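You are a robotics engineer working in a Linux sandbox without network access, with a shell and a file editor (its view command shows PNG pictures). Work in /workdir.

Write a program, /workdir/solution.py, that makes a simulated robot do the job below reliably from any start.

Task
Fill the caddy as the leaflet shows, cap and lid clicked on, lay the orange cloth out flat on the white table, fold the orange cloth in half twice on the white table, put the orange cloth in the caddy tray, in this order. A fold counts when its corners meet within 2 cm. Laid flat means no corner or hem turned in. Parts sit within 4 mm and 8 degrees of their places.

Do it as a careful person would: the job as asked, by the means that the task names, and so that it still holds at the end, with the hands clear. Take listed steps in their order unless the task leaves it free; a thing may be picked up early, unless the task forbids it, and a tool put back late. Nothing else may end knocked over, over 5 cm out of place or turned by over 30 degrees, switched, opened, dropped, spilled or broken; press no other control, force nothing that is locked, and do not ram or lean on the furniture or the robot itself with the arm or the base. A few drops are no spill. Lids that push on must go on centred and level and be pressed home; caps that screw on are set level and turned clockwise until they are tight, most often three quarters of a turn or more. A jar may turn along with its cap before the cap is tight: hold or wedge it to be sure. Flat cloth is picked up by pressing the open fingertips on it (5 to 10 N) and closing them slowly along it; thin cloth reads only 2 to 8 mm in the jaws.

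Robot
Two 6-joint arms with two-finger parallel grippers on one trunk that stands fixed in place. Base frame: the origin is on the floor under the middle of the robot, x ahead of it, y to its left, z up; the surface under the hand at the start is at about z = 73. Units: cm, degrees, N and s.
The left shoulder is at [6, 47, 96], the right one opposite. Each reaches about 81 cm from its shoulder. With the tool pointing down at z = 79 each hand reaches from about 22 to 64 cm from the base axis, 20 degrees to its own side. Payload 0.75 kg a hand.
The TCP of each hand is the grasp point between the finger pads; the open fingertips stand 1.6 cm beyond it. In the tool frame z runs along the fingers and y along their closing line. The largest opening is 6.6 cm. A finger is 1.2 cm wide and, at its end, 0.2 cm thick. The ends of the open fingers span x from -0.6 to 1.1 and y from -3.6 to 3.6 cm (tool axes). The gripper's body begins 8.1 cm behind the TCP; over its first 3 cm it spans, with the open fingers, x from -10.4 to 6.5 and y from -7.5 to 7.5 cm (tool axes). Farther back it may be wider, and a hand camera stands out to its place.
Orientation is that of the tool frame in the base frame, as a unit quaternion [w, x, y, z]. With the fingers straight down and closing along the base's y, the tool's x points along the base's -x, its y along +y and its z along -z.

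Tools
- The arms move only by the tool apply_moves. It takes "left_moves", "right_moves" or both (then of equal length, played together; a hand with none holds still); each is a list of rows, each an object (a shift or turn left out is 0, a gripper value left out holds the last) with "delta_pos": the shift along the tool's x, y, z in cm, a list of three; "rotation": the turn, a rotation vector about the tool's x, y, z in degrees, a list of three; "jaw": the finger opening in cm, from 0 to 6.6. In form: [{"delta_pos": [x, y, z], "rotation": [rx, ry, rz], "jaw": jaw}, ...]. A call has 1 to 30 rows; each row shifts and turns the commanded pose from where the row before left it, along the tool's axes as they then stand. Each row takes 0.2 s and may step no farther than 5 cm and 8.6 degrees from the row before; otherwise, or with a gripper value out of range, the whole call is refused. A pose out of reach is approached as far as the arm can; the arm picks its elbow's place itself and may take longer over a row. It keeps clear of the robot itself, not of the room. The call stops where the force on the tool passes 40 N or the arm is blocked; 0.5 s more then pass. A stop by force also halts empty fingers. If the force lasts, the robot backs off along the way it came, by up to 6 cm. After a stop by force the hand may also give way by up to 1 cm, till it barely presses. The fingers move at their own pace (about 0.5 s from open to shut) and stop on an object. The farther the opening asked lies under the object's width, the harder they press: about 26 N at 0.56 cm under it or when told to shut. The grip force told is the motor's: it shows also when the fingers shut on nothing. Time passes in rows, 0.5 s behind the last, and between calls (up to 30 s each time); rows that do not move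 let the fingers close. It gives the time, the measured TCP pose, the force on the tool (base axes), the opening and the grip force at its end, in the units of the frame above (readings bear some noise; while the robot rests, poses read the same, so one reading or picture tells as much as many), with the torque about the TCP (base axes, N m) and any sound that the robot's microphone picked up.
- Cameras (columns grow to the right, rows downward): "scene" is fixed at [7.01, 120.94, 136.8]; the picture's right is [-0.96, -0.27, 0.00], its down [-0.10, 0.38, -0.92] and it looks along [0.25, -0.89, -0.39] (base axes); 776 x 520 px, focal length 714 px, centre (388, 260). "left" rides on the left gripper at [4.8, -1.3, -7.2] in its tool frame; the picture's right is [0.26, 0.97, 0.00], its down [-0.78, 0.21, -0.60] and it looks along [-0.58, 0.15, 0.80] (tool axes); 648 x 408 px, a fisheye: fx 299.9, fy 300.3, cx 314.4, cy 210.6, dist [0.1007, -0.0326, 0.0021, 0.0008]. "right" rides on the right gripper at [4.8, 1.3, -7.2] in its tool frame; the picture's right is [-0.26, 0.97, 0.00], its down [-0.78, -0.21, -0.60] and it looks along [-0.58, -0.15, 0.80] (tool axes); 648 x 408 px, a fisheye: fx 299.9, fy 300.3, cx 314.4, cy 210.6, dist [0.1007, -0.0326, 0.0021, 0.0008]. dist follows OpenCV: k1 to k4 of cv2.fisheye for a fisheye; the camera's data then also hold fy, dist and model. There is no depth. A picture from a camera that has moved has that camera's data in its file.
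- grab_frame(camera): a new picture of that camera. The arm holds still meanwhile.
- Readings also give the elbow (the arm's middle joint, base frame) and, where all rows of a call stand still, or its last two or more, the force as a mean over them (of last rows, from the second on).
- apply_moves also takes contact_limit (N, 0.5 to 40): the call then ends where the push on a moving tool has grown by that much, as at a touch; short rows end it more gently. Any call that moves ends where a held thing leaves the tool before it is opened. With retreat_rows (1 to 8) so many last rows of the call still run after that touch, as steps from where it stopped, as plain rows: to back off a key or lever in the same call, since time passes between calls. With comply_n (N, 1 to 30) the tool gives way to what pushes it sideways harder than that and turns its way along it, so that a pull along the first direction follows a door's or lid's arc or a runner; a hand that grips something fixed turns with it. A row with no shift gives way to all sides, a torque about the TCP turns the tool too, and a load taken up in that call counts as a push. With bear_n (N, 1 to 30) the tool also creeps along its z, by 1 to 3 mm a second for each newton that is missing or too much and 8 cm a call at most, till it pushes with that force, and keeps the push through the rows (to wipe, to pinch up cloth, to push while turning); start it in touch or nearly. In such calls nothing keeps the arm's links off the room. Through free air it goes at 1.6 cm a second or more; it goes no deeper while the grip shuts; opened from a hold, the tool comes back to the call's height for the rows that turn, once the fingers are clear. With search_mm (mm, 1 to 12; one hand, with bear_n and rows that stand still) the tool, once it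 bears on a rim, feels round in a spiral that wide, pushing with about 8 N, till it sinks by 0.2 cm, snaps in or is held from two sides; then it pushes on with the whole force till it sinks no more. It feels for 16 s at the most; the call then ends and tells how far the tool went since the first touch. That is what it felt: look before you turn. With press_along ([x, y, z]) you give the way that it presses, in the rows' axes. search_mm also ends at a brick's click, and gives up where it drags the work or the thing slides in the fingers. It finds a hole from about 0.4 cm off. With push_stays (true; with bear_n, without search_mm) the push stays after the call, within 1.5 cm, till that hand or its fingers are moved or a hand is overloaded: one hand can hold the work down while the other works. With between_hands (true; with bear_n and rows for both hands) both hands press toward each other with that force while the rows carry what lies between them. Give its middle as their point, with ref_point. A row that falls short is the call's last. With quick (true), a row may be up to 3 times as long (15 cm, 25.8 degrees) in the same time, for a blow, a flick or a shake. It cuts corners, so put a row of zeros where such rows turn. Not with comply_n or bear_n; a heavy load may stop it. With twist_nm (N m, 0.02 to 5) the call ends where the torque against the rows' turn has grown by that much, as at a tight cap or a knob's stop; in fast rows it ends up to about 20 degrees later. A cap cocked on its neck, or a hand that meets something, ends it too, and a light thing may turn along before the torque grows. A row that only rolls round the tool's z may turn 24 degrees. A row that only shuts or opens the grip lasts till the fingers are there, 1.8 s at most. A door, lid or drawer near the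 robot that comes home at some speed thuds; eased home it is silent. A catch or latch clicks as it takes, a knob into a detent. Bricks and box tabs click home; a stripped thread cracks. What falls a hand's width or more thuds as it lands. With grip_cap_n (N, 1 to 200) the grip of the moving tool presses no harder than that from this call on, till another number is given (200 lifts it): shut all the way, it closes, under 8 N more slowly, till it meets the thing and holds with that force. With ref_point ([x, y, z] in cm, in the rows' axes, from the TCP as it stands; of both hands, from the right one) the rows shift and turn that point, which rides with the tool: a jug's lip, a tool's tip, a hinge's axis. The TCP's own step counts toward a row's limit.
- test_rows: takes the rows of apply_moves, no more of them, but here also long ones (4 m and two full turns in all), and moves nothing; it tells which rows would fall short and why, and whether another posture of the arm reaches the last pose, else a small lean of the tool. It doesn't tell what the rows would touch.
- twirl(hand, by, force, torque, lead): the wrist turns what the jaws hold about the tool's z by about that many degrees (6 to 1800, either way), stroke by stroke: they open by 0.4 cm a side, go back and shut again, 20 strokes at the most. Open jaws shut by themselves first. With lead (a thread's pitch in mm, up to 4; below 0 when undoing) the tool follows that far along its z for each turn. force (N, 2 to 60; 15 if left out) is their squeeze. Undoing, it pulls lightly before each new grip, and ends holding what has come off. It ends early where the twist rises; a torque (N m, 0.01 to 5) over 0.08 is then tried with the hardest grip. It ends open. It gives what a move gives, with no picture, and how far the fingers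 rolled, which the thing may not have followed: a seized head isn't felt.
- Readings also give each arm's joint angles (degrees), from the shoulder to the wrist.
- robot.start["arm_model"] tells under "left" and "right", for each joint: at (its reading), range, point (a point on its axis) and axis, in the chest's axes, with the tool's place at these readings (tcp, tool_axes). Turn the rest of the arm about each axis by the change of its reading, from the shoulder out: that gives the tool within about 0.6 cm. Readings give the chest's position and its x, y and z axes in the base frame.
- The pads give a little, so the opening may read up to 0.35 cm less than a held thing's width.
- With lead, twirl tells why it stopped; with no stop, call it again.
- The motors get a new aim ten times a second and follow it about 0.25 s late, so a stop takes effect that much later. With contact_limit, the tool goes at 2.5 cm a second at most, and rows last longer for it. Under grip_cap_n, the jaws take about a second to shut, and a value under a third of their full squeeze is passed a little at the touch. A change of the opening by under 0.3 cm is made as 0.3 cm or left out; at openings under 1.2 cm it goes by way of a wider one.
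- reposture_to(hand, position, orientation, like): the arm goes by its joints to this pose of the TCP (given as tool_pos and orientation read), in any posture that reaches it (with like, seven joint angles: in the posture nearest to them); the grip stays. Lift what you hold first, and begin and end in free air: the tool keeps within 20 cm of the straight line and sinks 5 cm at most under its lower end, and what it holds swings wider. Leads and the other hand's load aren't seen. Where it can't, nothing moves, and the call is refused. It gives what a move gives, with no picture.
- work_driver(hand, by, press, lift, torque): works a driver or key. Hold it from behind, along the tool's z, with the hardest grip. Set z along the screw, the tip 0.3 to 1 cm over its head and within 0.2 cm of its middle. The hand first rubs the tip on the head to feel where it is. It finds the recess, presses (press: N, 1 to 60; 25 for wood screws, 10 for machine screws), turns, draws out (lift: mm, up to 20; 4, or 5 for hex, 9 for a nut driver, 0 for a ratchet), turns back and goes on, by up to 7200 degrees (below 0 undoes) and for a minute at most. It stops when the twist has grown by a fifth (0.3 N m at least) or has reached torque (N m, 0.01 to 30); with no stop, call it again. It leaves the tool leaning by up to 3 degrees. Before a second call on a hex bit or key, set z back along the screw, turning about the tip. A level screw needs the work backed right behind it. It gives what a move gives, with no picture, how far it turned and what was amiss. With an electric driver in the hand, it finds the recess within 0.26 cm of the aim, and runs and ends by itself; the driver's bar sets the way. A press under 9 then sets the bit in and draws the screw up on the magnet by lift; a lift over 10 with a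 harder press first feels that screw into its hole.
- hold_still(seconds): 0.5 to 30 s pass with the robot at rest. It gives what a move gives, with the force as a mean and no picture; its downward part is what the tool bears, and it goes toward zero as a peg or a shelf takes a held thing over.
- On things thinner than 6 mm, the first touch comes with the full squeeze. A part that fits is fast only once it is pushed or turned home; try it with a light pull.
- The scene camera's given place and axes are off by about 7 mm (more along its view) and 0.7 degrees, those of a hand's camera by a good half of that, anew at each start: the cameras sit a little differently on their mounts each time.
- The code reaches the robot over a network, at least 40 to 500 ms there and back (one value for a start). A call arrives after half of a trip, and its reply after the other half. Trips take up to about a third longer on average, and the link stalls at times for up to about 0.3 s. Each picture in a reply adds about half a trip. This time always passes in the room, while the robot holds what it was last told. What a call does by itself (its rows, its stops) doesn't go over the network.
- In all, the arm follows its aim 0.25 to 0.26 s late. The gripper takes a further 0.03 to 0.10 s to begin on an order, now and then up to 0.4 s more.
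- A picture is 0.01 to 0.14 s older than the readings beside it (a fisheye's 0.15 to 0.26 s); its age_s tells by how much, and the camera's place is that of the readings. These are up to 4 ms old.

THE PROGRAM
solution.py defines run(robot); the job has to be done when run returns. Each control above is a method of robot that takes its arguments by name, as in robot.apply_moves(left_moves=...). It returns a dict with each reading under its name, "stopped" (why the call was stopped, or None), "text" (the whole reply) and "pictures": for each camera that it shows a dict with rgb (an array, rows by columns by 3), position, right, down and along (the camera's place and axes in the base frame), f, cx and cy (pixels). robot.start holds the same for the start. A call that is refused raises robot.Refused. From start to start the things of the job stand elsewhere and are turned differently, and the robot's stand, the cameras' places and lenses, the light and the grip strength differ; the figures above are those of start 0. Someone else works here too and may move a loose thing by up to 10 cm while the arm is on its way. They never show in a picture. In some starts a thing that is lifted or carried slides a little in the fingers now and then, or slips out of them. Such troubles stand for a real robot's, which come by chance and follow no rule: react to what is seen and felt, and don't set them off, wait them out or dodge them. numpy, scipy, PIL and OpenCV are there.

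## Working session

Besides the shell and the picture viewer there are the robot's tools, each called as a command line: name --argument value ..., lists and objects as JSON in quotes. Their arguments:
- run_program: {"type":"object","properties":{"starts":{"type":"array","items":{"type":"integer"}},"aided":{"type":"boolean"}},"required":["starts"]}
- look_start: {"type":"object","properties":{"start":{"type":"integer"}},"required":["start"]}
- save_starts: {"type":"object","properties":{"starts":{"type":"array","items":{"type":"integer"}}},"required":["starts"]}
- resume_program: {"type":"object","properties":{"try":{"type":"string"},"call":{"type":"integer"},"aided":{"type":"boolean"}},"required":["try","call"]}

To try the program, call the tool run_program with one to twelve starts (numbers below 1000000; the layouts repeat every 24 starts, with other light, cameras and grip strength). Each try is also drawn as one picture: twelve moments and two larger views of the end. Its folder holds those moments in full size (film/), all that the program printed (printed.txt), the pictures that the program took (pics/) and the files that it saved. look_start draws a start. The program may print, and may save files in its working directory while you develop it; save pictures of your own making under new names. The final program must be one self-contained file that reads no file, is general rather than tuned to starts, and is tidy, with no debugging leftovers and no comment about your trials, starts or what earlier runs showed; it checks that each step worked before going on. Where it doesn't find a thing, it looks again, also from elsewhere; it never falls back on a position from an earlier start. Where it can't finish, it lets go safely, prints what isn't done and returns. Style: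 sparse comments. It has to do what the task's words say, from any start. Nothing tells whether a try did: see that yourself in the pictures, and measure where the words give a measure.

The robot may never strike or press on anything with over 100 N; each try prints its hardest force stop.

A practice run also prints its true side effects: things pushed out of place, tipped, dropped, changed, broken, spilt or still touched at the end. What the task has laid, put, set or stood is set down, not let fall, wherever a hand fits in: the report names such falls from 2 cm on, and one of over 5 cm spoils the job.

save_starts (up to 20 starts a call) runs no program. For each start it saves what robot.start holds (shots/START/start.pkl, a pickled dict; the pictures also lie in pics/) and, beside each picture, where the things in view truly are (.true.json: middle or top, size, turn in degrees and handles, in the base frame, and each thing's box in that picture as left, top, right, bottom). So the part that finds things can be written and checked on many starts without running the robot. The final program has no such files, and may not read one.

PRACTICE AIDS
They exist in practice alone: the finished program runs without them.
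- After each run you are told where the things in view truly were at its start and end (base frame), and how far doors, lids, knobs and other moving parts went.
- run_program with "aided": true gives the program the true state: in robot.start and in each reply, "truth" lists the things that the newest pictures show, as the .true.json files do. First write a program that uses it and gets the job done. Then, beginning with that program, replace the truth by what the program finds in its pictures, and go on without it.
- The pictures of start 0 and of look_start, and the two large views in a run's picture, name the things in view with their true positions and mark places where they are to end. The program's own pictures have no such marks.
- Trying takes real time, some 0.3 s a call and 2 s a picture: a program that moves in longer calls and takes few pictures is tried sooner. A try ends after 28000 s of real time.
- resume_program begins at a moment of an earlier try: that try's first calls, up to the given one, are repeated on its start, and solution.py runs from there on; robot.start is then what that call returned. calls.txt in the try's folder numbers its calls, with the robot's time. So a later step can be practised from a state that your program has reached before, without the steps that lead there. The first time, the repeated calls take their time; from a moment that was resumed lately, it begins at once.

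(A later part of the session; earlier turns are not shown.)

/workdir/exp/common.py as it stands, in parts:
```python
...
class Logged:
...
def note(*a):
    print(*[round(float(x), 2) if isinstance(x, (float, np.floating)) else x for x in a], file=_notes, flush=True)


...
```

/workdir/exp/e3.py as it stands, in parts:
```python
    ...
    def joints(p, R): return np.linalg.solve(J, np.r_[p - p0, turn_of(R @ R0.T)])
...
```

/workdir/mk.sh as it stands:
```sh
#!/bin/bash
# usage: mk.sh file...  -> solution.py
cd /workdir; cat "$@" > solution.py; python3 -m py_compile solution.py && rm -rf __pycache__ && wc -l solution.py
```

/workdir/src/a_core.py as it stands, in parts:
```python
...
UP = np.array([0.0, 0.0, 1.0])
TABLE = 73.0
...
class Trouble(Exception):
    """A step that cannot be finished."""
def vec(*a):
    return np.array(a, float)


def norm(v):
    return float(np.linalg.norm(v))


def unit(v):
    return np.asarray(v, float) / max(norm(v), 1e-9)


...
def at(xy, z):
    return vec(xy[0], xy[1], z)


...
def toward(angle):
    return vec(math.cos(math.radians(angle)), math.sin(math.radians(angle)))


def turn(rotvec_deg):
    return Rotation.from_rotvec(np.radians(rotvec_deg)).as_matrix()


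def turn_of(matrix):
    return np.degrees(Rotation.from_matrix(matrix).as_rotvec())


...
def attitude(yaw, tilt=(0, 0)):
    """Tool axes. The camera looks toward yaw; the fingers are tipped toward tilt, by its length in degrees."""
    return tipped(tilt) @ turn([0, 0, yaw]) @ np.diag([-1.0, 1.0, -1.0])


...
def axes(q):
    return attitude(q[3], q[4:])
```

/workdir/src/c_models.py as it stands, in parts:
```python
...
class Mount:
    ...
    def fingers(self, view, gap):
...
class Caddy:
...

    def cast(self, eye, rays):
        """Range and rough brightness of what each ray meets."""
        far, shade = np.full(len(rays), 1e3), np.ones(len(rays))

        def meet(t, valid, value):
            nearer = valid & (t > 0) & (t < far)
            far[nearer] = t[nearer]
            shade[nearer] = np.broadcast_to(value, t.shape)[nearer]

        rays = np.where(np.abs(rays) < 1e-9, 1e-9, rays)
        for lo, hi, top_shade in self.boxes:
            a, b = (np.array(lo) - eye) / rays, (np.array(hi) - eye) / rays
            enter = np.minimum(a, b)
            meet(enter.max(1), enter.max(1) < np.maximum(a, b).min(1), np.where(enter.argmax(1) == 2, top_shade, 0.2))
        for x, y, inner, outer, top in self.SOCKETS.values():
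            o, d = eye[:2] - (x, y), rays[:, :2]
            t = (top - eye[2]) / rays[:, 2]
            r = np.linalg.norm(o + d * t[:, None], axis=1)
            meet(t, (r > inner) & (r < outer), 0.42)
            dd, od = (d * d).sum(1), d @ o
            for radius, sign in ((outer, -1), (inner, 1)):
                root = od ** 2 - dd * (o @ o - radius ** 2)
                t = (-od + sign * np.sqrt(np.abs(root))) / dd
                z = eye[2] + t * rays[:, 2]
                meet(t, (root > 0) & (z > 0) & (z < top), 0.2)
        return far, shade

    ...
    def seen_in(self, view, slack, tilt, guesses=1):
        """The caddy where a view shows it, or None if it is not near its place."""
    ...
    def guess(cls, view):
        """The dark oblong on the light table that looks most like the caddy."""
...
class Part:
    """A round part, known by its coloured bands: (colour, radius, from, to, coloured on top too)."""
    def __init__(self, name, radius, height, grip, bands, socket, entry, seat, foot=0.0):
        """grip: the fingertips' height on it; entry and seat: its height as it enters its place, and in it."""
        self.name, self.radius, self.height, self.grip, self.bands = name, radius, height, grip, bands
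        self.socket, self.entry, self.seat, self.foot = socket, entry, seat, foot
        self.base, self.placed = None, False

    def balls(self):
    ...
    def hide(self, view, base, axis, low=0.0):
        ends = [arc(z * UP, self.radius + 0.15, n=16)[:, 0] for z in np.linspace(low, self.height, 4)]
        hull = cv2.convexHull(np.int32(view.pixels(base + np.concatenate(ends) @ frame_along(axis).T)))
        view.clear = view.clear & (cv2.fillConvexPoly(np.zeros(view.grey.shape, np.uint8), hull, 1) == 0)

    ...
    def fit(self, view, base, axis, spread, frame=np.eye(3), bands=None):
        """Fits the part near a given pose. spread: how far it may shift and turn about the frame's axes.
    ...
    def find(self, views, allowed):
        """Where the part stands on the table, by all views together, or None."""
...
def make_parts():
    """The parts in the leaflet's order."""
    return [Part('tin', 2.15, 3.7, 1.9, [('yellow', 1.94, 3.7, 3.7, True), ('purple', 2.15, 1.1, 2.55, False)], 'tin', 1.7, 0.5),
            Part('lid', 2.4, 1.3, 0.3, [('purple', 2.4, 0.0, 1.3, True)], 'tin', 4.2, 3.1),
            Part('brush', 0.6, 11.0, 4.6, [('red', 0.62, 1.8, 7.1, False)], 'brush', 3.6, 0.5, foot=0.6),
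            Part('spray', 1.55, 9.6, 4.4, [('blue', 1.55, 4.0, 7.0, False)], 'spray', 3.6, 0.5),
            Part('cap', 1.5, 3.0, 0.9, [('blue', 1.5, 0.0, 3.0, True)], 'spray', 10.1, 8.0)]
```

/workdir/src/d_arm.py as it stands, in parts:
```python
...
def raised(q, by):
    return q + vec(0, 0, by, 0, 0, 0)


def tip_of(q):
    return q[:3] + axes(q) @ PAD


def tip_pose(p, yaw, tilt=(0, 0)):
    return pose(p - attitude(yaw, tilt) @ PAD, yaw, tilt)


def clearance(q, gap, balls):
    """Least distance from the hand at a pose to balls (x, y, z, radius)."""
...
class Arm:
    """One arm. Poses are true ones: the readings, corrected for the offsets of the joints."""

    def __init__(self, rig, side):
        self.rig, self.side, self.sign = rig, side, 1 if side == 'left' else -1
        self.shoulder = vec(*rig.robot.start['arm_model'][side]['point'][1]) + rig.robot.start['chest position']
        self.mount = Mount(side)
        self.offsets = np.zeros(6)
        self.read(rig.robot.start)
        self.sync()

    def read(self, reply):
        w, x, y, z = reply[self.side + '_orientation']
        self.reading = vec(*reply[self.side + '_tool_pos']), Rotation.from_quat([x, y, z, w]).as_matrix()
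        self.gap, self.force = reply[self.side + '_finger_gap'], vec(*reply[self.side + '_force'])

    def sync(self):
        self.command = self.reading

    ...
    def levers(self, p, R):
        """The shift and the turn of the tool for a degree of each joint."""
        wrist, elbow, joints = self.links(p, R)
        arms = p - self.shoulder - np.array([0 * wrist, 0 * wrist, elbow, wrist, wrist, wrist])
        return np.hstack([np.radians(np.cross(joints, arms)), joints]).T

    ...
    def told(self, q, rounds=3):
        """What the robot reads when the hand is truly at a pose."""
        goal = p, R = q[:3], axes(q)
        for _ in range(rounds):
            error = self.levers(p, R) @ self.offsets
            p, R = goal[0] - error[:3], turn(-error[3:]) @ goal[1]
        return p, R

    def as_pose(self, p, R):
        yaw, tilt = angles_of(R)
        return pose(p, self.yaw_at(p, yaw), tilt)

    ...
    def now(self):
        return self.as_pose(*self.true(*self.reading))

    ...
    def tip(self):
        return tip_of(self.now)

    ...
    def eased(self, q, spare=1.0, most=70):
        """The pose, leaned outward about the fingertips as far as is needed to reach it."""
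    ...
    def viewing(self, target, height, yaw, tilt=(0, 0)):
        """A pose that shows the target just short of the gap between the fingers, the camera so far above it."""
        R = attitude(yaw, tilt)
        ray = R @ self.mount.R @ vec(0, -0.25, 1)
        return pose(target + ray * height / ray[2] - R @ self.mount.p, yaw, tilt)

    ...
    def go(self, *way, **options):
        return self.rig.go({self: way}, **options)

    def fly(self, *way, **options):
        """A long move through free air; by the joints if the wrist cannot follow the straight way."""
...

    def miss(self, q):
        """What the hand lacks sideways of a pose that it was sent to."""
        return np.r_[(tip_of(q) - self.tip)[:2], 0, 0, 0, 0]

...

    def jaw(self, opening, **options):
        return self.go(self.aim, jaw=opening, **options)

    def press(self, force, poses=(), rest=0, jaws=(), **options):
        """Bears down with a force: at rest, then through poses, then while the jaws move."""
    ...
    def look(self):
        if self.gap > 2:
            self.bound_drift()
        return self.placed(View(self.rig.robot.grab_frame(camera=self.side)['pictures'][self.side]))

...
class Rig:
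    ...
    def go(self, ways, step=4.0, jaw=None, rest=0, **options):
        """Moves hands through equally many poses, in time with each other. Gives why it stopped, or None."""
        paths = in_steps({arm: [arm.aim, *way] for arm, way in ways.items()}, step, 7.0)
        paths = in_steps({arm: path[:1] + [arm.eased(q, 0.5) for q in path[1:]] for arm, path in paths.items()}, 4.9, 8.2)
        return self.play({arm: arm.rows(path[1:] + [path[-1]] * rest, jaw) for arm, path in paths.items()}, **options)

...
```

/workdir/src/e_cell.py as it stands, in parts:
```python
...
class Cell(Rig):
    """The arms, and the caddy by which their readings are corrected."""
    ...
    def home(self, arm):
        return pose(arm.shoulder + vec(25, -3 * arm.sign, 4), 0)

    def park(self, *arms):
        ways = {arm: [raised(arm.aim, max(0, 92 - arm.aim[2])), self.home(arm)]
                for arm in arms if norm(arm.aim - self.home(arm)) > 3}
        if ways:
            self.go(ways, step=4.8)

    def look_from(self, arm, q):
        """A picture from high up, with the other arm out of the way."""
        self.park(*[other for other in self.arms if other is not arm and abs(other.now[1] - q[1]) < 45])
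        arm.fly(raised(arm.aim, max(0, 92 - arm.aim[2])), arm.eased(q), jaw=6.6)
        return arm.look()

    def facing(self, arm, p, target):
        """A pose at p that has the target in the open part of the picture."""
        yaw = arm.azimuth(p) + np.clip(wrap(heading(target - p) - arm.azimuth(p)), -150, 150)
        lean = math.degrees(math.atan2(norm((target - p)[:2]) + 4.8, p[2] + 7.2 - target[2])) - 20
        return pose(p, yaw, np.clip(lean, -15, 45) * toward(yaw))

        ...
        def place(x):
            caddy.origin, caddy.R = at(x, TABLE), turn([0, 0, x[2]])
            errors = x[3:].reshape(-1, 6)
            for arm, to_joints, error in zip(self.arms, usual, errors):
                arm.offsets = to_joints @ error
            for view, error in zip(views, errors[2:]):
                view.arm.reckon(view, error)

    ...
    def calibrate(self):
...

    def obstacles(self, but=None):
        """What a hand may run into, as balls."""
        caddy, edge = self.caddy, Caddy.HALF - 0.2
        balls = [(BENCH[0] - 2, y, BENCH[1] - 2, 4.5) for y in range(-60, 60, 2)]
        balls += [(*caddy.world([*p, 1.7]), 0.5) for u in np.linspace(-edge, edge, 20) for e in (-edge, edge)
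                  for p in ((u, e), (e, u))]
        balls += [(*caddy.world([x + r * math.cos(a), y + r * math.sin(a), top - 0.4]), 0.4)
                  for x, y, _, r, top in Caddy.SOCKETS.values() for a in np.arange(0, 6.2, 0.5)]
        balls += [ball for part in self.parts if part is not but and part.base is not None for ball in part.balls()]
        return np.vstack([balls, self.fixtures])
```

```bash
cd /workdir && python3 - <<'E'
import re
s=open('src/d_arm.py').read()
a=s.index("    def miss(self, q):"); b=s.index("    def jaw(self, opening")
s=s[:a]+'''    def joints_to(self, p, R):
        return np.linalg.solve(self.levers(*self.reading), np.r_[p - self.reading[0], turn_of(R @ self.reading[1].T)])

    def creep(self, q, step=0.4, free=True):
        """A short slow move in which each joint is given the lead that its friction and its load take up."""
        before, wanted = self.reading, self.joints_to(*self.told(q))
        lead = self.levers(*before) @ (self.sag + self.PLAY * np.clip(wanted / 0.1, -1, 1))
        stopped = self.go(*[self.as_pose(end[:3] + lead[:3], turn(lead[3:]) @ axes(end)) for end in (self.now, q)], step=step)
        if free and not stopped:
            moved, lag = -self.joints_to(*before), self.joints_to(*self.command)
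            self.sag += np.where(np.abs(moved) > 0.3, 0.6, 0) * (lag - self.PLAY * np.sign(moved) - self.sag)
            self.sag = np.clip(np.clip(self.sag, lag - self.PLAY, lag + self.PLAY), -1.1, 1.1)
        self.note_settle(tip_of(q) - self.tip, wanted)
        return stopped

    def settle(self, q, within, tries=3):
        for _ in range(tries):
            self.creep(q, max(0.3, norm(q[:3] - self.now[:3]) / 4))
            miss = tip_of(q) - self.tip
            if norm(miss[:2]) < within and abs(miss[2]) < 0.25:
                return

    def note_settle(self, *a):
        pass

'''+s[b:]
s=s.replace('''    """One arm. Poses are true ones: the readings, corrected for the offsets of the joints."""
''','''    """One arm. Poses are true ones: the readings, corrected for the offsets of the joints."""
    PLAY = vec(0.28, 0.8, 0.4, 0.22, 0.17, 0.4)  # degrees by which friction lets each joint trail its command
''')
s=s.replace("        self.offsets = np.zeros(6)\n","        self.offsets, self.sag = np.zeros(6), vec(0, -0.4, 0, 0, 0, 0)\n")
open('src/d_arm.py','w').write(s)

s=open('src/c_models.py').read()
s=s.replace("'tin', 1.7, 0.5)","'tin', 1.7, 0.55)").replace("Part('lid', 2.4, 1.3, 0.3,","Part('lid', 2.4, 1.3, 0.45,").replace("'tin', 4.2, 3.1)","'tin', 4.25, 3.45)").replace("'brush', 3.6, 0.5,","'brush', 3.6, 0.55,").replace("'spray', 3.6, 0.5)","'spray', 3.6, 0.55)").replace("'spray', 10.1, 8.0)","'spray', 10.15, 7.9)")
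open('src/c_models.py','w').write(s)

s=open('src/e_cell.py').read()
s=s.replace('''    def obstacles(self, but=None):''','''    def set_caddy(self, caddy):
        self.caddy = caddy
        for part in self.parts:
            if part.placed:
                part.base = caddy.place_of(part, part.seat)

    def find_caddy(self, arm, hold=None):
        """Looks for the caddy from high up, wherever it stands now."""
        middle = self.caddy.world([2, 0, 0])
        for offset in ((-15, 0, 31), (-15, 12, 33), (-15, -12, 33)):
            view = self.look_from(arm, self.facing(arm, middle + offset, middle), None if hold else 6.6)
            if hold:
                hold.part.hide(view, *hold.world())
            seen = Caddy.guess(view).seen_in(view, 3, 2.5, 8)
            if seen and seen.share > 0.55:
                return self.set_caddy(Caddy(seen.origin, seen.yaw))
        raise Trouble('the caddy was not found')

    def obstacles(self, but=None):''')
s=s.replace("def look_from(self, arm, q):","def look_from(self, arm, q, jaw=6.6):").replace("arm.eased(q), jaw=6.6)","arm.eased(q), jaw=jaw)")
open('src/e_cell.py','w').write(s)
s=open('src/c_models.py').read()
s=s.replace('''    def cast(self, eye, rays):''','''    def place_of(self, part, height):
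        return self.world([*self.SOCKETS[part.socket][:2], height])

    def cast(self, eye, rays):''')
open('src/c_models.py','w').write(s)
E
cat > src/i_fill.py <<'E'


# ---------------------------------------------------------------- filling the caddy

class Hold:
    """A part in a hand: its base and its axis in the tool frame."""

    def __init__(self, arm, part):
        q = arm.now
        self.arm, self.part, self.pitch = arm, part, norm(q[4:])
        self.base, self.axis = (part.base - q[:3]) @ axes(q) * [1, 0, 1], unit(UP @ axes(q) * [1, 0, 1])

    def world(self):
        q = self.arm.now
        return q[:3] + axes(q) @ self.base, axes(q) @ self.axis

    def pose(self, base, yaw, up=UP):
        """The hand's pose that stands the part on a point."""
        R = attitude(yaw, self.pitch * toward(yaw))
        R = Rotation.align_vectors([up], [R @ self.axis])[0].as_matrix() @ R
        return self.arm.as_pose(base - R @ self.base, R)

    def measure(self, view):
        """Follows the part if it has shifted in the fingers."""
        q = self.arm.now
        best = self.part.fit(view, *self.world(), [0.15, 0.1, 0.15, 0.7, 1, 0.1], axes(q))
        trial, least = best, max(best[2] + 0.1, 0.55)
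        for _ in range(3 if best[2] < 0.88 else 0):
            trial = self.part.fit(view, *trial[:2], [0.3, 0.1, 0.5, 1, 5, 0.1], axes(q))
            if trial[2] > least:
                best, least = trial, trial[2]
        old = self.base, self.axis
        if best[2] > 0.55:
            self.base, self.axis = (best[0] - q[:3]) @ axes(q), best[1] @ axes(q)
        note('     in hand %.2f' % best[2], self.base - old[0], np.degrees(self.axis - old[1]).round(1))

    def kept(self):
        return abs(self.arm.gap - 2 * self.part.radius + 0.1) < 0.5


class Filling:
    CARRY = TABLE + 14.5

    def __init__(self, cell):
        self.cell, self.left, self.right = cell, cell.left, cell.right

    def on_table(self, base):
        return 20 < base[0] < self.cell.caddy.origin[0] + 19 and abs(base[1]) < 62

    def seek(self, part, views):
        found = part.find(views, self.on_table)
        part.base = part.base if found is None else found
        return found is not None

    def search(self, part):
        """Looks for a part from above, first where it was last seen."""
        spots = [vec(36, y) for y in (-30, -8, 14, -46)]
        if part.base is not None:
            spots.insert(0, part.base[:2])
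        views, part.base = [], None
        for spot in spots:
            arm = self.left if spot[1] > -2 else self.right
            views.append(self.cell.look_from(arm, arm.viewing(at(spot, TABLE), 36, arm.azimuth(spot))))
            if self.seek(part, views):
                note(self.cell.robot.n, '  found', part.name, part.base)
                return
        raise Trouble('the %s was not found' % part.name)

    def best_yaw(self, arm, pose_for, gap, balls, around=165):
        """The yaw at which the hand has most room to come straight down to a pose, or None."""
        best = (0.2, None)
        azimuth = arm.azimuth(pose_for(0))
        for off in range(-around, around + 1, 15):
            q = pose_for(azimuth + off)
            spare = min(arm.spare(q), arm.spare(raised(q, 4)))
            if spare > 0.8:
                room = min(clearance(raised(q, z), gap, balls) for z in (0, 2.5, 5, 8))
                best = max(best, (min(room, 2) + 0.1 * min(spare, 3) - 0.002 * abs(off), azimuth + off), key=lambda b: b[0])
        return best[1]

    def plan_grasp(self, arm, part, goal):
        """A grasp from which the part can also be stood on the goal, or None."""
        balls = self.cell.obstacles(part)
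        for pitch in range(8, 39, 3):
            def grasp(yaw, base=part.base):
                return tip_pose(base + part.grip * UP, yaw, pitch * toward(yaw))

            if min(arm.spare(grasp(arm.azimuth(goal), goal + z * UP)) for z in (0, 5)) > 1.8:
                yaw = self.best_yaw(arm, grasp, part.opening, balls)
                if yaw is not None:
                    return grasp(yaw)
        return None

    def travel(self, arm, q, hang=0.0, **options):
        """Goes to a pose by way of a height that clears everything on the table."""
        high = self.CARRY + hang
        return arm.fly(raised(arm.aim, max(0, high - arm.tip[2])), raised(q, max(0, high - tip_of(q)[2])), q, **options)

    def let_go(self, arm, part):
        arm.sync()
        arm.go(raised(arm.aim, 0.2), jaw=min(6.6, 2 * part.radius + 2), rest=2)
        arm.creep(raised(arm.now, part.height - part.grip + 2.5), 1.5)

    def pick(self, arm, part, q):
        """Grips a part. Gives the hold, or None if the grasp has to be planned anew."""
        expected, over = part.base, part.height - part.grip + 2.5
        self.cell.park(*[other for other in self.cell.arms if other is not arm])
        self.travel(arm, q + np.r_[-2 * toward(q[3]), over + 1.5, 0, 0, 0], jaw=part.opening)
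        if not self.seek(part, [arm.look()]):
            note(self.cell.robot.n, '  NOT SEEN', part.name)
            return self.search(part)
        note(self.cell.robot.n, '  pick', arm.side, part.name, q.round(), 'seen', part.base - expected)
        if norm(part.base - expected) > 2.5:
            return None
        q[:3] += part.base - expected
        arm.go(raised(q, over))
        arm.settle(raised(q, 0.3), 0.3, 2)
        for _ in range(2):
            view = arm.look()
            base, _, share = max((part.fit(view, part.base + 0.3 * at(toward(q[3]), 0) * k, UP, [0.5, 0.5, 0.25, 0.1, 0.1, 0.1])
                                  for k in (0, -1, 1)), key=lambda fit: fit[2])
            note('     close %.2f' % share, base - part.base, 'miss', base + part.grip * UP - arm.tip)
            if share < 0.4:
                arm.go(raised(q, over))
                return None
            q[:3] += base - part.base
            part.base = base
            miss = tip_of(q) - arm.tip
            if norm(miss[:2]) < 0.2 and abs(miss[2]) < 0.25:
                break
            arm.settle(q, 0.15, 2)
            if norm(miss[:2]) < 0.4 and share > 0.7:
                break
        arm.jaw(0, rest=2)
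        hold = Hold(arm, part)
        note('     gap', arm.gap, hold.base, hold.axis)
        if not hold.kept():
            self.let_go(arm, part)
            return None
        arm.creep(raised(arm.now, 3.5), 1.0, False)
        return hold

    def sight_caddy(self, hold, slack):
        view = hold.arm.look()
        hold.measure(view)
        hold.part.hide(view, *hold.world())
        for part in self.cell.parts:
            if part.placed:
                part.hide(view, part.base, UP, max(0, Caddy.SOCKETS[part.socket][4] - part.seat))
        seen = self.cell.caddy.seen_in(view, slack, 0.7)
        if seen:
            self.cell.set_caddy(seen)
            note(self.cell.robot.n, '    caddy %.2f' % seen.share, seen.count, seen.origin, turn_of(seen.R), 'off', self.off(hold),
                 np.degrees(hold.world()[1] @ seen.R)[:2].round(1))
        return seen is not None and seen.share > 0.55

    def off(self, hold):
        """How far a held part is from its seat, in the caddy's axes."""
        return (hold.world()[0] - self.cell.caddy.place_of(hold.part, hold.part.seat)) @ self.cell.caddy.R

    def bring(self, hold):
        """Carries a part to above its place. Gives the yaw of the hand, or None if the part is lost."""
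        arm, part, cell = hold.arm, hold.part, self.cell
        for _ in range(3):
            seat = cell.caddy.place_of(part, part.seat)
            balls = cell.obstacles(part)
            balls = balls[np.linalg.norm(balls[:, :2] - seat[:2], axis=1) > 3.1]
            for hold.pitch in hold.pitch + vec(0, 4, 8, 13, 18):
                yaw = self.best_yaw(arm, lambda yaw: hold.pose(seat, yaw), min(6.6, 2 * part.radius + 2), balls, 45)
                if yaw is not None:
                    break
            else:
                raise Trouble('the place of the %s is out of reach' % part.name)
            note('  bring', part.name, 'yaw', yaw, 'pitch', hold.pitch)
            self.travel(arm, hold.pose(cell.caddy.place_of(part, part.entry + 3.5), yaw), part.grip)
            if not hold.kept():
                return None
            if self.sight_caddy(hold, 1.5):
                return yaw
            note('  CADDY NOT SEEN')
            cell.find_caddy(arm, hold)
        raise Trouble('the caddy could not be made out')

    def insert(self, hold):
        """Lowers a part into its place and presses it home. Tells whether it got there."""
        arm, part, cell = hold.arm, hold.part, self.cell
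        depth, clicks = part.entry - part.seat, part.name != part.socket

        def above(height):
            return hold.pose(cell.caddy.place_of(part, part.seat + height), yaw, cell.caddy.R[:, 2])

        def state(label):
            note(cell.robot.n, '    ', label, self.off(hold), np.degrees(hold.world()[1])[:2].round(1), arm.gap,
                 [l for l in cell.heard.split('\n') if l.startswith('heard') or 'first touch' in l])

        yaw = None
        for attempt in range(5):
            yaw = self.bring(hold) if yaw is None else yaw
            if yaw is None:
                return False
            arm.settle(above(depth + 0.9), 0.3, 2)
            if not hold.kept():
                return False
            if not self.sight_caddy(hold, 0.4):
                yaw = None
                continue
            if norm(self.off(hold)[:2]) > 0.5:
                arm.settle(above(depth + 0.9), 0.2, 2)
                self.sight_caddy(hold, 0.4)
            arm.settle(above(depth + 0.4), 0.1)
            state('poised')
            arm.creep(above(max(depth - 0.9, 0.2)), 0.3, False)
            state('lowered')
            heard = cell.heard
            if clicks or self.off(hold)[2] > depth - 0.55:
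                arm.press(28 if clicks else 9, rest=4, search_mm=3 + attempt)
                heard += cell.heard
                state('searched')
            inside = self.off(hold)[2] < depth - 0.55 and norm(self.off(hold)[:2]) < 0.8
            if inside and not clicks and self.off(hold)[2] > 0.6:
                arm.creep(raised(arm.now, 0.1 - self.off(hold)[2]), 0.5, False)
                state('seated')
            if 'snap' in heard if clicks else inside:
                self.let_go(arm, part)
                return hold.part
            arm.sync()
            arm.creep(raised(arm.now, depth + 1.2 - self.off(hold)[2]), 0.8, False)
        raise Trouble('the %s would not go into its place' % part.name)

    def relay(self, part):
        """The left hand brings a part within the right hand's reach."""
        balls, arm = self.cell.obstacles(part), self.left
        spots = [vec(x, y, TABLE) for x in range(30, 42, 2) for y in range(-10, 2, 2)]
        spot = max(spots, key=lambda p: min(7, (np.linalg.norm(balls[:, :2] - p[:2], axis=1) - balls[:, 3]).min())
                   - 0.05 * norm(p - vec(32, -5, TABLE)))
        q = self.plan_grasp(arm, part, spot)
        note('  relay', part.name, spot, q)
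        if q is None:
            raise Trouble('the %s is out of reach' % part.name)
        hold = self.pick(arm, part, q)
        if not hold:
            return
        yaw = self.best_yaw(arm, lambda yaw: hold.pose(spot, yaw), part.opening, balls)
        self.travel(arm, hold.pose(spot + 3 * UP, yaw), part.grip)
        if hold.kept():
            hold.measure(arm.look())
            arm.settle(hold.pose(spot + 0.7 * UP, yaw), 1, 1)
            arm.press(4, rest=5)
            note('  relayed', hold.world())
            self.let_go(arm, part)
        part.base = at(hold.world()[0], TABLE)

    def put(self, part):
        for _ in range(7):
            q = self.plan_grasp(self.right, part, self.cell.caddy.place_of(part, part.seat))
            if q is None:
                self.relay(part)
                continue
            hold = self.pick(self.right, part, q)
            if hold and self.insert(hold):
                part.base, part.placed = self.cell.caddy.place_of(part, part.seat), True
                return
            if hold:
                note(self.cell.robot.n, '  LOST', part.name, self.right.tip)
                part.base = at(self.right.tip, TABLE)
                self.search(part)
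        raise Trouble('the %s could not be taken' % part.name)

    def fill(self):
        for part in self.cell.parts:
            self.seek(part, self.cell.views)
        for part in self.cell.parts:
            if part.base is None:
                self.search(part)
        for part in self.cell.parts:
            self.put(part)
E
python3 - <<'E'
s=open('/workdir/src/c_models.py').read()
s=s.replace("        self.base, self.placed = None, False\n","        self.opening = min(6.6, 2 * radius + 2.6)\n        self.base, self.placed = None, False\n")
open('/workdir/src/c_models.py','w').write(s)
E
cat > exp/p2.py <<'E'

def run(robot):
    robot = Logged(robot)
    try:
        c = Cell(robot)
        Arm.note_settle = lambda self, miss, wanted: note('        creep', miss, 'wanted', wanted.round(1), 'sag', self.sag.round(1))
        c.calibrate()
        sh, x = c.fit_note
        note('caddy', c.caddy.origin[:2], c.caddy.yaw, sh, x[3:15].round(1), np.abs(x[15:]).max())
        Filling(c).fill()
        c.park(c.right)
        note('DONE', robot.last['time'])
    except Exception:
        import traceback; note(traceback.format_exc())
E
./mk.sh src/[a-e]_*.py src/i_fill.py exp/common.py exp/p2.py
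```

```text
1331 solution.py
```

run_program --starts '[0,2,5,7,12,13,16,17]' --aided true

```text
start 0: the program ran to its end; ended at 341 s after 170 calls; force stops 0; side effects: none; picture: runs/029_start0/film.png
truly, at the start (base frame, cm): screen spray middle [31.5, -15.2, 77.8], turned 131.0 degrees; dust brush middle [28.4, -21.0, 79.1], turned -84.0 degrees; putty tin middle [28.5, -33.4, 74.8], turned -22.0 degrees; spray cap middle [34.3, 11.9, 74.5], turned 134.0 degrees; putty lid middle [36.2, -3.2, 73.6], turned 49.0 degrees; orange cloth middle [53.6, 0.9, 74.7], its own corners [[44.5, 8.4, 74.0], [47.2, 2.6, 73.1], [54.4, -11.3, 73.1], [58.9, 3.6, 75.0]], 30% lying open; white table top [56.8, 28.0, 73.0], turned -90.0 degrees; caddy tray top [45.3, -25.0, 73.6], turned -90.0 degrees; brush stand middle [28.4, -21.0, 74.2], turned -84.0 degrees; cleaning caddy middle [48.2, -25.0, 74.8], turned -90.0 degrees; leaflet middle [77.2, -3.2, 86.3], turned -91.0 degrees; green t-shirt middle [50.2, 49.2, 76.5], its own corners (two of the hem, then the upper outer ends) [[52.6, 43.1, 73.1], [47.9, 48.2, 73.1], [51.2, 59.9, 73.1], [54.0, 51.6, 73.1]], the middle of its top edge [52.3, 50.7, 80.7], 17% lying open
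truly, at the end (base frame, cm): screen spray middle [57.4, -19.1, 78.4], turned 146.0 degrees; dust brush middle [65.7, -18.5, 73.8], turned 7.0 degrees; putty tin middle [57.4, -30.9, 75.4], turned -53.0 degrees; spray cap middle [57.4, -19.1, 82.3], turned 54.0 degrees; putty lid middle [57.4, -30.9, 77.1], turned 39.0 degrees; orange cloth middle [53.6, 0.9, 74.7], its own corners [[44.5, 8.4, 74.0], [47.2, 2.6, 73.1], [54.4, -11.3, 73.1], [58.9, 3.6, 75.0]], 30% lying open; white table top [56.8, 28.0, 73.0], turned -90.0 degrees; caddy tray top [45.1, -25.2, 73.6], turned -90.0 degrees; green t-shirt middle [50.2, 49.2, 76.5], its own corners (two of the hem, then the upper outer ends) [[52.6, 43.1, 73.1], [47.9, 48.2, 73.1], [51.2, 59.9, 73.1], [54.0, 51.6, 73.1]], the middle of its top edge [52.3, 50.7, 80.7], 17% lying open; brush stand middle [28.4, -21.0, 74.2], turned -84.0 degrees; cleaning caddy middle [48.0, -25.2, 74.8], turned -90.0 degrees

start 2: the program ran to its end; ended at 171 s after 102 calls; force stops 0; side effects: care spray is still touched; picture: runs/029_start2/film.png
truly, at the start (base frame, cm): screen spray middle [43.1, -11.5, 77.8], turned -151.0 degrees; dust brush middle [33.8, -34.1, 79.1], turned -112.0 degrees; putty tin middle [32.3, -24.2, 74.8], turned 30.0 degrees; spray cap middle [30.9, -12.7, 74.5], turned 98.0 degrees; putty lid middle [40.0, 2.9, 73.6], turned -162.0 degrees; orange cloth middle [57.7, -3.4, 74.9], its own corners [[48.7, 0.8, 73.7], [50.6, -4.4, 73.1], [65.1, -11.0, 73.1], [60.6, 4.2, 73.1]], 24% lying open; white table top [61.8, 23.0, 73.0], turned -90.0 degrees; caddy tray top [50.3, -30.0, 73.6], turned -90.0 degrees; brush stand middle [33.8, -34.1, 74.2], turned -112.0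 degrees; cleaning caddy middle [53.2, -30.0, 74.8], turned -90.0 degrees
truly, at the end (base frame, cm): screen spray middle [63.3, -23.4, 82.3], turned -148.0 degrees; dust brush middle [67.4, -23.7, 74.1], turned -32.0 degrees; putty tin middle [62.7, -35.8, 75.4], turned 90.0 degrees; spray cap middle [30.9, -12.7, 74.5], turned 98.0 degrees; putty lid middle [62.7, -35.8, 77.1], turned 140.0 degrees; orange cloth middle [57.7, -3.4, 74.9], its own corners [[48.7, 0.8, 73.7], [50.6, -4.4, 73.1], [65.1, -11.0, 73.1], [60.6, 4.2, 73.1]], 24% lying open; white table top [61.8, 23.0, 73.0], turned -90.0 degrees; caddy tray top [50.4, -30.0, 73.6], turned -90.0 degrees; cleaning caddy middle [53.3, -30.0, 74.8], turned -90.0 degrees; leaflet middle [80.9, -13.2, 86.3], turned -87.0 degrees; brush stand middle [34.1, -33.9, 74.2], turned -113.0 degrees; green t-shirt middle [55.2, 44.2, 76.5], its own corners (two of the hem, then the upper outer ends) [[57.6, 38.1, 73.1], [52.9, 43.2, 73.1], [56.2, 54.9, 73.1], [59.0, 46.6, 73.1]], the middle of its top edge [57.3, 45.8, 80.7], 17% lying open; folded green t-shirt middle [48.2, 76.2, 76.1], turned -89.0 degrees

start 5: the program ran to its end; ended at 243 s after 131 calls; force stops 0; side effects: none; picture: runs/029_start5/film.png
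truly, at the start (base frame, cm): screen spray middle [35.6, -4.5, 77.8], turned 3.0 degrees; dust brush middle [29.7, -16.1, 79.1], turned -90.0 degrees; putty tin middle [29.3, -27.2, 74.8], turned -111.0 degrees; spray cap middle [36.2, 15.4, 74.5], turned -96.0 degrees; putty lid middle [33.2, 5.5, 73.6], turned 2.0 degrees; orange cloth middle [52.7, 2.6, 74.3], its own corners [[44.3, 9.6, 73.2], [45.3, 2.9, 73.1], [56.2, -6.5, 73.1], [57.3, 7.2, 74.5]], 30% lying open; white table top [56.8, 33.0, 73.0], turned -90.0 degrees; caddy tray top [45.3, -20.0, 73.6], turned -90.0 degrees; brush stand middle [29.7, -16.1, 74.2], turned -90.0 degrees; cleaning caddy middle [48.2, -20.0, 74.8], turned -90.0 degrees
truly, at the end (base frame, cm): screen spray middle [57.7, -14.0, 78.4], turned 12.0 degrees; dust brush middle [64.7, -12.3, 73.8], turned -171.0 degrees; putty tin middle [57.7, -25.7, 75.4], turned -36.0 degrees; spray cap middle [57.7, -14.0, 82.3], turned -105.0 degrees; putty lid middle [57.7, -25.7, 77.1], turned -6.0 degrees; orange cloth middle [52.7, 2.6, 74.3], its own corners [[44.3, 9.6, 73.2], [45.3, 2.9, 73.1], [56.2, -6.5, 73.1], [57.3, 7.2, 74.5]], 30% lying open; white table top [56.8, 33.0, 73.0], turned -90.0 degrees; caddy tray top [45.4, -20.0, 73.6], turned -90.0 degrees; green t-shirt middle [50.2, 54.1, 76.5], its own corners (two of the hem, then the upper outer ends) [[52.6, 48.1, 73.1], [47.9, 53.2, 73.1], [51.2, 64.9, 73.1], [54.1, 56.6, 73.1]], the middle of its top edge [52.4, 55.7, 80.7], 17% lying open; brush stand middle [29.9, -16.1, 74.2], turned -90.0 degrees; cleaning caddy middle [48.3, -20.0, 74.8], turned -90.0 degrees

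start 7: the program ran to its end; ended at 277 s after 120 calls; force stops 0; side effects: none; picture: runs/029_start7/film.png
truly, at the start (base frame, cm): screen spray middle [38.8, -2.5, 77.8], turned 122.0 degrees; dust brush middle [30.2, -44.2, 79.1], turned -100.0 degrees; putty tin middle [34.1, -26.0, 74.8], turned -35.0 degrees; spray cap middle [29.4, -38.5, 74.5], turned 106.0 degrees; putty lid middle [31.4, -15.3, 73.6], turned 161.0 degrees; orange cloth middle [52.0, -16.9, 74.4], its own corners [[41.6, -10.9, 73.6], [46.9, -16.3, 73.1], [56.1, -26.4, 73.1], [56.2, -12.1, 75.6]], 31% lying open; white table top [56.8, 13.0, 73.0], turned -90.0 degrees; caddy tray top [45.3, -40.0, 73.6], turned -90.0 degrees; brush stand middle [30.2, -44.2, 74.2], turned -100.0 degrees; cleaning caddy middle [48.2, -40.0, 74.8], turned -90.0 degrees; green t-shirt middle [50.2, 34.1, 76.5], its own corners (two of the hem, then the upper outer ends) [[52.6, 28.1, 73.1], [47.9, 33.2, 73.1], [51.2, 44.9, 73.1], [54.1, 36.6, 73.1]], the middle of its top edge [52.4, 35.7, 80.7], 17% lying open
truly, at the end (base frame, cm): screen spray middle [58.0, -34.3, 78.4], turned 40.0 degrees; dust brush middle [54.6, -43.2, 75.8], turned -1.0 degrees; putty tin middle [58.0, -46.0, 75.4], turned -132.0 degrees; spray cap middle [58.0, -34.3, 82.3], turned -109.0 degrees; putty lid middle [58.0, -46.0, 77.1], turned 138.0 degrees; orange cloth middle [52.0, -16.9, 74.4], its own corners [[41.6, -10.9, 73.6], [46.9, -16.3, 73.1], [56.1, -26.4, 73.1], [56.2, -12.1, 75.6]], 31% lying open; white table top [56.8, 13.0, 73.0], turned -90.0 degrees; caddy tray top [45.7, -40.2, 73.6], turned -90.0 degrees; brush stand middle [30.5, -44.1, 74.2], turned -100.0 degrees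; green t-shirt middle [50.2, 34.1, 76.5], its own corners (two of the hem, then the upper outer ends) [[52.6, 28.1, 73.1], [47.9, 33.2, 73.1], [51.2, 44.9, 73.1], [54.1, 36.6, 73.1]], the middle of its top edge [52.4, 35.7, 80.7], 17% lying open; cleaning caddy middle [48.6, -40.2, 74.8], turned -90.0 degrees

start 12: the program ran to its end; ended at 323 s after 132 calls; force stops 0; side effects: care brush is still touched; picture: runs/029_start12/film.png
truly, at the start (base frame, cm): screen spray middle [38.3, -8.9, 77.8], turned -18.0 degrees; dust brush middle [36.1, -21.4, 79.1], turned -97.0 degrees; putty tin middle [33.5, -35.0, 74.8], turned -95.0 degrees; spray cap middle [31.5, -5.2, 74.5], turned 30.0 degrees; putty lid middle [45.5, 15.8, 73.6], turned -120.0 degrees; orange cloth middle [57.5, 1.3, 74.6], its own corners [[47.2, 6.0, 73.7], [52.1, 1.4, 73.1], [64.2, -5.6, 73.1], [62.6, 6.3, 76.8]], 26% lying open; white table top [61.8, 28.0, 73.0], turned -90.0 degrees; caddy tray top [50.3, -25.0, 73.6], turned -90.0 degrees; brush stand middle [36.1, -21.4, 74.2], turned -97.0 degrees; cleaning caddy middle [53.2, -25.0, 74.8], turned -90.0 degrees
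truly, at the end (base frame, cm): screen spray middle [38.3, -8.9, 77.8], turned -18.0 degrees; dust brush middle [60.5, -22.0, 83.1], turned -95.0 degrees; putty tin middle [61.0, -27.3, 76.1], turned -12.0 degrees; spray cap middle [31.5, -5.2, 74.5], turned 30.0 degrees; putty lid middle [60.4, -26.9, 77.6], turned 171.0 degrees; orange cloth middle [57.5, 1.3, 74.6], its own corners [[47.2, 6.0, 73.7], [52.1, 1.4, 73.1], [64.2, -5.6, 73.1], [62.6, 6.3, 76.8]], 26% lying open; white table top [61.8, 28.0, 73.0], turned -90.0 degrees; caddy tray top [48.3, -22.9, 73.6], turned -84.0 degrees; cleaning caddy middle [51.2, -22.6, 74.8], turned -84.0 degrees; leaflet middle [81.9, -8.3, 86.3], turned -93.0 degrees; brush stand middle [35.9, -21.4, 74.2], turned -96.0 degrees; green t-shirt middle [55.2, 49.2, 76.5], its own corners (two of the hem, then the upper outer ends) [[57.6, 43.1, 73.1], [52.9, 48.2, 73.1], [56.2, 59.9, 73.1], [59.0, 51.6, 73.1]], the middle of its top edge [57.3, 50.8, 80.7], 17% lying open

start 13: the program ran to its end; ended at 407 s after 185 calls; force stops 0; side effects: none; picture: runs/029_start13/film.png
truly, at the start (base frame, cm): screen spray middle [33.5, 15.2, 77.8], turned 95.0 degrees; dust brush middle [30.8, -24.8, 79.1], turned -82.0 degrees; putty tin middle [28.0, -32.8, 74.8], turned 44.0 degrees; spray cap middle [33.2, -6.1, 74.5], turned 161.0 degrees; putty lid middle [31.3, 2.9, 73.6], turned 110.0 degrees; orange cloth middle [49.4, -0.2, 74.4], its own corners [[39.1, 4.4, 73.4], [43.7, 0.2, 73.1], [54.9, -9.3, 73.1], [52.8, 4.6, 74.3]], 30% lying open; white table top [56.8, 28.0, 73.0], turned -90.0 degrees; caddy tray top [45.3, -25.0, 73.6], turned -90.0 degrees; brush stand middle [30.8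, -24.8, 74.2], turned -82.0 degrees; cleaning caddy middle [48.2, -25.0, 74.8], turned -90.0 degrees
truly, at the end (base frame, cm): screen spray middle [57.2, -19.8, 78.4], turned 12.0 degrees; dust brush middle [53.5, -21.5, 75.7], turned 57.0 degrees; putty tin middle [56.9, -31.5, 76.1], turned -52.0 degrees; spray cap middle [57.2, -19.8, 82.3], turned 163.0 degrees; putty lid middle [57.2, -30.9, 77.6], turned 97.0 degrees; orange cloth middle [49.4, -0.2, 74.4], its own corners [[39.1, 4.4, 73.4], [43.7, 0.2, 73.1], [54.9, -9.3, 73.1], [52.8, 4.6, 74.3]], 30% lying open; white table top [56.8, 28.0, 73.0], turned -90.0 degrees; caddy tray top [44.7, -25.4, 73.6], turned -92.0 degrees; green t-shirt middle [50.2, 49.1, 76.5], its own corners (two of the hem, then the upper outer ends) [[52.6, 43.1, 73.1], [47.9, 48.2, 73.1], [51.2, 59.9, 73.1], [54.1, 51.6, 73.1]], the middle of its top edge [52.4, 50.7, 80.7], 17% lying open; brush stand middle [30.8, -24.8, 74.2], turned -82.0 degrees; cleaning caddy middle [47.6, -25.5, 74.8], turned -92.0 degrees

start 16: the program ran to its end; ended at 235 s after 98 calls; force stops 0; side effects: care lid is still touched; picture: runs/029_start16/film.png
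truly, at the start (base frame, cm): screen spray middle [39.3, -8.4, 77.8], turned 169.0 degrees; dust brush middle [29.3, -40.8, 79.1], turned -86.0 degrees; putty tin middle [28.6, -49.4, 74.8], turned 105.0 degrees; spray cap middle [35.4, -26.9, 74.5], turned -126.0 degrees; putty lid middle [33.4, -14.6, 73.6], turned 94.0 degrees; orange cloth middle [52.8, -12.6, 74.7], its own corners [[43.6, -7.6, 73.1], [46.2, -14.8, 73.1], [59.7, -20.9, 73.1], [50.9, -5.0, 73.1]], 25% lying open; white table top [56.8, 13.0, 73.0], turned -90.0 degrees; caddy tray top [45.3, -40.0, 73.6], turned -90.0 degrees; brush stand middle [29.3, -40.8, 74.2], turned -86.0 degrees; cleaning caddy middle [48.2, -40.0, 74.8], turned -90.0 degrees; leaflet middle [74.4, -22.7, 86.3], turned -92.0 degrees
truly, at the end (base frame, cm): screen spray middle [39.3, -8.4, 77.8], turned 169.0 degrees; dust brush middle [29.3, -40.8, 79.1], turned -86.0 degrees; putty tin middle [57.7, -45.8, 75.4], turned -54.0 degrees; spray cap middle [35.4, -26.9, 74.5], turned -126.0 degrees; putty lid middle [57.6, -44.4, 78.4], turned -101.0 degrees; orange cloth middle [52.8, -12.6, 74.7], its own corners [[43.6, -7.6, 73.1], [46.2, -14.8, 73.1], [59.7, -20.9, 73.1], [50.9, -5.0, 73.1]], 25% lying open; white table top [56.8, 13.0, 73.0], turned -90.0 degrees; caddy tray top [45.4, -40.0, 73.6], turned -90.0 degrees; cleaning caddy middle [48.3, -40.0, 74.8], turned -90.0 degrees; leaflet middle [74.4, -22.7, 86.3], turned -92.0 degrees; brush stand middle [29.3, -40.8, 74.2], turned -86.0 degrees; green t-shirt middle [50.2, 34.1, 76.5], its own corners (two of the hem, then the upper outer ends) [[52.6, 28.1, 73.1], [47.9, 33.2, 73.1], [51.2, 44.9, 73.1], [54.1, 36.6, 73.1]], the middle of its top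 edge [52.4, 35.7, 80.7], 17% lying open; folded green t-shirt middle [43.3, 66.2, 76.1], turned -89.0 degrees; folded green t-shirt middle [44.1, 66.7, 74.0], turned -91.0 degrees

start 17: the program ran to its end; ended at 236 s after 102 calls; force stops 0; side effects: care tin is still touched; care lid is still touched; picture: runs/029_start17/film.png
truly, at the start (base frame, cm): screen spray middle [35.5, 5.0, 77.8], turned 71.0 degrees; dust brush middle [30.3, -19.3, 79.1], turned -77.0 degrees; putty tin middle [29.9, -28.9, 74.8], turned -161.0 degrees; spray cap middle [34.7, 15.0, 74.5], turned 107.0 degrees; putty lid middle [33.6, -2.0, 73.6], turned 162.0 degrees; orange cloth middle [51.4, 8.1, 74.5], its own corners [[43.4, 16.3, 73.6], [45.6, 10.0, 73.0], [54.4, -1.9, 73.1], [63.0, 13.5, 75.6]], 33% lying open; white table top [56.8, 33.0, 73.0], turned -90.0 degrees; caddy tray top [45.3, -20.0, 73.6], turned -90.0 degrees; brush stand middle [30.3, -19.3, 74.2], turned -77.0 degrees; cleaning caddy middle [48.2, -20.0, 74.8], turned -90.0 degrees; leaflet middle [76.3, -1.2, 86.3], turned -96.0 degrees
truly, at the end (base frame, cm): screen spray middle [35.5, 5.0, 77.8], turned 71.0 degrees; dust brush middle [30.3, -19.3, 79.1], turned -77.0 degrees; putty tin middle [56.0, -27.0, 77.3], turned 83.0 degrees; spray cap middle [34.7, 15.0, 74.5], turned 107.0 degrees; putty lid middle [56.4, -26.7, 79.8], turned 159.0 degrees; orange cloth middle [51.4, 8.1, 74.5], its own corners [[43.4, 16.3, 73.6], [45.6, 10.0, 73.0], [54.4, -1.9, 73.1], [63.0, 13.5, 75.6]], 33% lying open; white table top [56.8, 33.0, 73.0], turned -90.0 degrees; caddy tray top [44.3, -20.4, 73.6], turned -93.0 degrees; cleaning caddy middle [47.2, -20.6, 74.8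], turned -93.0 degrees; brush stand middle [30.3, -19.3, 74.2], turned -77.0 degrees; green t-shirt middle [50.2, 54.1, 76.5], its own corners (two of the hem, then the upper outer ends) [[52.6, 48.1, 73.1], [47.9, 53.2, 73.1], [51.2, 64.9, 73.1], [54.1, 56.6, 73.1]], the middle of its top edge [52.4, 55.7, 80.7], 17% lying open; leaflet middle [76.3, -1.1, 86.3], turned -96.0 degrees
```

```bash
cd /workdir; grep -v creep runs/029_start5/notes.txt | cut -c1-200 | head -90
```

```text
caddy [ 45.55 -20.26] 0.16 0.94 [-0.2  0.1  0.2 -1.6  0.5  4.4 -0.5 -0.3  0.2 -0.1  0.8  6. ] 0.34
13   pick right tin [ 29. -28.  77. -50.   5.  -6.] seen [-0.35  0.14  0.08]
     close 0.68 [-0.03  0.04 -0.02] miss [-0.03  0.05 -0.22]
     gap 4.25 [0.73 0.   3.65] [-0.14 -0.   -0.99]
  bring tin yaw 21.94 pitch 8.28
     in hand 0.82 [ 0.14 -0.04 -0.09] [-1.1  0.1  0.2]
21     caddy 0.91 260 [ 45.09 -20.45  73.08] [ 0.35 -0.35  0.56] off [0.34 0.5  4.8 ] [1.4 0.2]
     in hand 0.83 [ 0.01  0.01 -0.01] [-0.2 -0.   0. ]
24     caddy 0.84 126 [ 45.04 -20.4   73.24] [0.08 0.2  0.48] off [-0.16 -0.19  1.58] [ 0.3 -0.4]
27      poised [-0.12 -0.08  1.31] [0.3 0.1] 4.25 []
28      lowered [-0.04 -0.03  0.23] [ 0.6 -0.2] 4.25 []
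32   pick right lid [33.  6. 75. 63.  4.  7.] seen [0.06 0.1  0.29]
     close 0.97 [-0.01 -0.01  0.08] miss [-0.34 -0.03 -0.16]
     gap 4.66 [0.58 0.   2.33] [-0.14 -0.   -0.99]
  bring lid yaw 52.03 pitch 8.16
     in hand 0.88 [-0.16 -0.04 -0.07] [-0.4 -0.1  0.1]
42     caddy 0.94 130 [ 45.13 -20.34  73.12] [-0.16 -0.36  0.35] off [0.74 0.01 4.78] [-0.2 -0.4]
     in hand 0.83 [ 0.05  0.03 -0.05] [-0.2 -0.1  0. ]
45     caddy 0.85 96 [ 45.11 -20.31  73.1 ] [ 0.04 -0.52  0.3 ] off [-0.29 -0.11  1.35] [0.9 0.4]
46      poised [-0.06  0.06  1.09] [-0.5 -0.2] 4.66 []
47      lowered [0.07 0.08 0.37] [-0.9 -0.3] 4.66 []
48 STOP stopped in row 4 (right hand): it sank and bears again, or is held from two sides; the com
48      searched [ 0.39  0.34 -2.06] [-0.9 -1.1] 4.29 ['the right tool went since the first touch: [0.26, 0.2, -2.07]', 'heard: snap']
52   pick right brush [ 30. -16.  80.  52.   5.   6.] seen [-0.32  0.09  0.01]
     close 0.94 [-0.24 -0.09  0.36] miss [-0.45  0.01  0.08]
     close 0.91 [-0.    0.02 -0.  ] miss [-0.03  0.13  0.25]
     gap 1.18 [1.12 0.   6.07] [-0.14 -0.   -0.99]
  bring brush yaw 42.39 pitch 8.32
     in hand 0.98 [0.64 0.36 0.11] [-6.8 -3.   1.5]
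64     caddy 0.95 212 [ 45.23 -20.43  73.26] [-0.14 -0.15  0.4 ] off [-0.46 -0.13  6.78] [6.4 2.1]
     in hand 0.98 [-0.03  0.    0.05] [ 0.1 -0.2 -0. ]
66     caddy 0.94 198 [ 45.24 -20.42  73.22] [-0.05 -0.29  0.45] off [-0.07  0.04  3.87] [ 0.4 -0.2]
67      poised [ 0.   -0.05  3.6 ] [-0.1 -0.3] 1.18 []
68      lowered [0.3  0.29 2.8 ] [-1.1 -0.5] 1.15 []
69      searched [0.18 0.13 2.4 ] [-2.  -0.8] 1.18 ['the right tool went since the first touch: [-0.21, -0.17, -0.4]']
70      seated [1.06 0.71 2.2 ] [-5.2 -2.6] 1.18 []
74   pick right spray [36. -5. 79. 55.  6.  9.] seen [-0.04  0.15  0.04]
     close 0.86 [-0.2  -0.16  0.33] miss [0.   0.29 0.58]
     gap 3.03 [ 0.51 -0.    5.91] [-0.15 -0.   -0.99]
  bring spray yaw 62.57 pitch 8.46
83 STOP right hand out of re
     in hand 0.97 [-0.11  0.01  0.01] [ 0.4  0.3 -0.1]
84     caddy 0.98 124 [ 45.42 -20.29  73.14] [-0.13 -0.15  0.38] off [-2.75  1.44 12.57] [2.7 1.9]
     in hand 1.00 [ 0.   -0.02 -0.02] [ 0.   0.1 -0. ]
87     caddy 0.91 138 [ 45.3  -20.31  73.28] [ 0.02 -0.19  0.27] off [ 0.02 -0.21  3.52] [0.4 0. ]
88      poised [0.04 0.06 3.33] [-0.3  0.2] 3.0 []
89      lowered [-0.09 -0.12  2.22] [-0.3  0.1] 3.0 []
90      seated [-0.07 -0.12  0.39] [-0.5 -0.1] 3.0 []
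  relay cap [32. -4. 73.] [ 36.18  15.51  75.62 -46.15   5.54  -5.77]
95   pick left cap [ 36.  16.  76. -46.   6.  -6.] seen [ 0.12 -0.29 -0.07]
     close 0.96 [ 0.03  0.01 -0.11] miss [ 0.15 -0.09 -0.29]
     gap 2.85 [0.69 0.   2.73] [-0.14 -0.   -0.99]
     in hand 0.89 [-0.05  0.01 -0.08] [ 0.1  0.  -0. ]
  relayed (array([32.14, -4.06, 72.86]), array([-0.,  0.,  1.]))
111   pick right cap [32. -3. 76. 60.  6.  9.] seen [ 0.34 -0.69  0.12]
     close 0.99 [-0.08 -0.04  0.16] miss [-0.19 -0.08 -0.14]
     gap 2.85 [ 0.44 -0.    2.57] [-0.19  0.   -0.98]
  bring cap yaw 62.44 pitch 11.01
     in hand 0.88 [-0.   -0.   -0.08] [ 0.2 -0.1 -0. ]
120     caddy 0.88 89 [ 45.36 -20.34  73.36] [-0.4  -0.06  0.21] off [-0.25 -0.33  5.22] [ 0.5 -0.6]
     in hand 0.84 [ 0.    0.   -0.01] [ 0.2 -0.1 -0. ]
123     caddy 0.91 96 [ 45.35 -20.33  73.32] [-0.47 -0.13  0.22] off [-0.26  0.04  2.91] [ 0.6 -0.2]
125      poised [0.   0.06 2.55] [-0.   0.4] 2.85 []
126      lowered [0.21 0.04 1.8 ] [-0.6  0.3] 2.85 []
127 STOP stopped in row 4 (right hand): it sank and bears again, or is held from two sides; the com
127      searched [ 0.35  0.45 -0.39] [-0.7 -0.8] 2.85 ['the right tool went since the first touch: [0.08, 0.29, -1.03]', 'heard: snap']
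DONE 243.3
```

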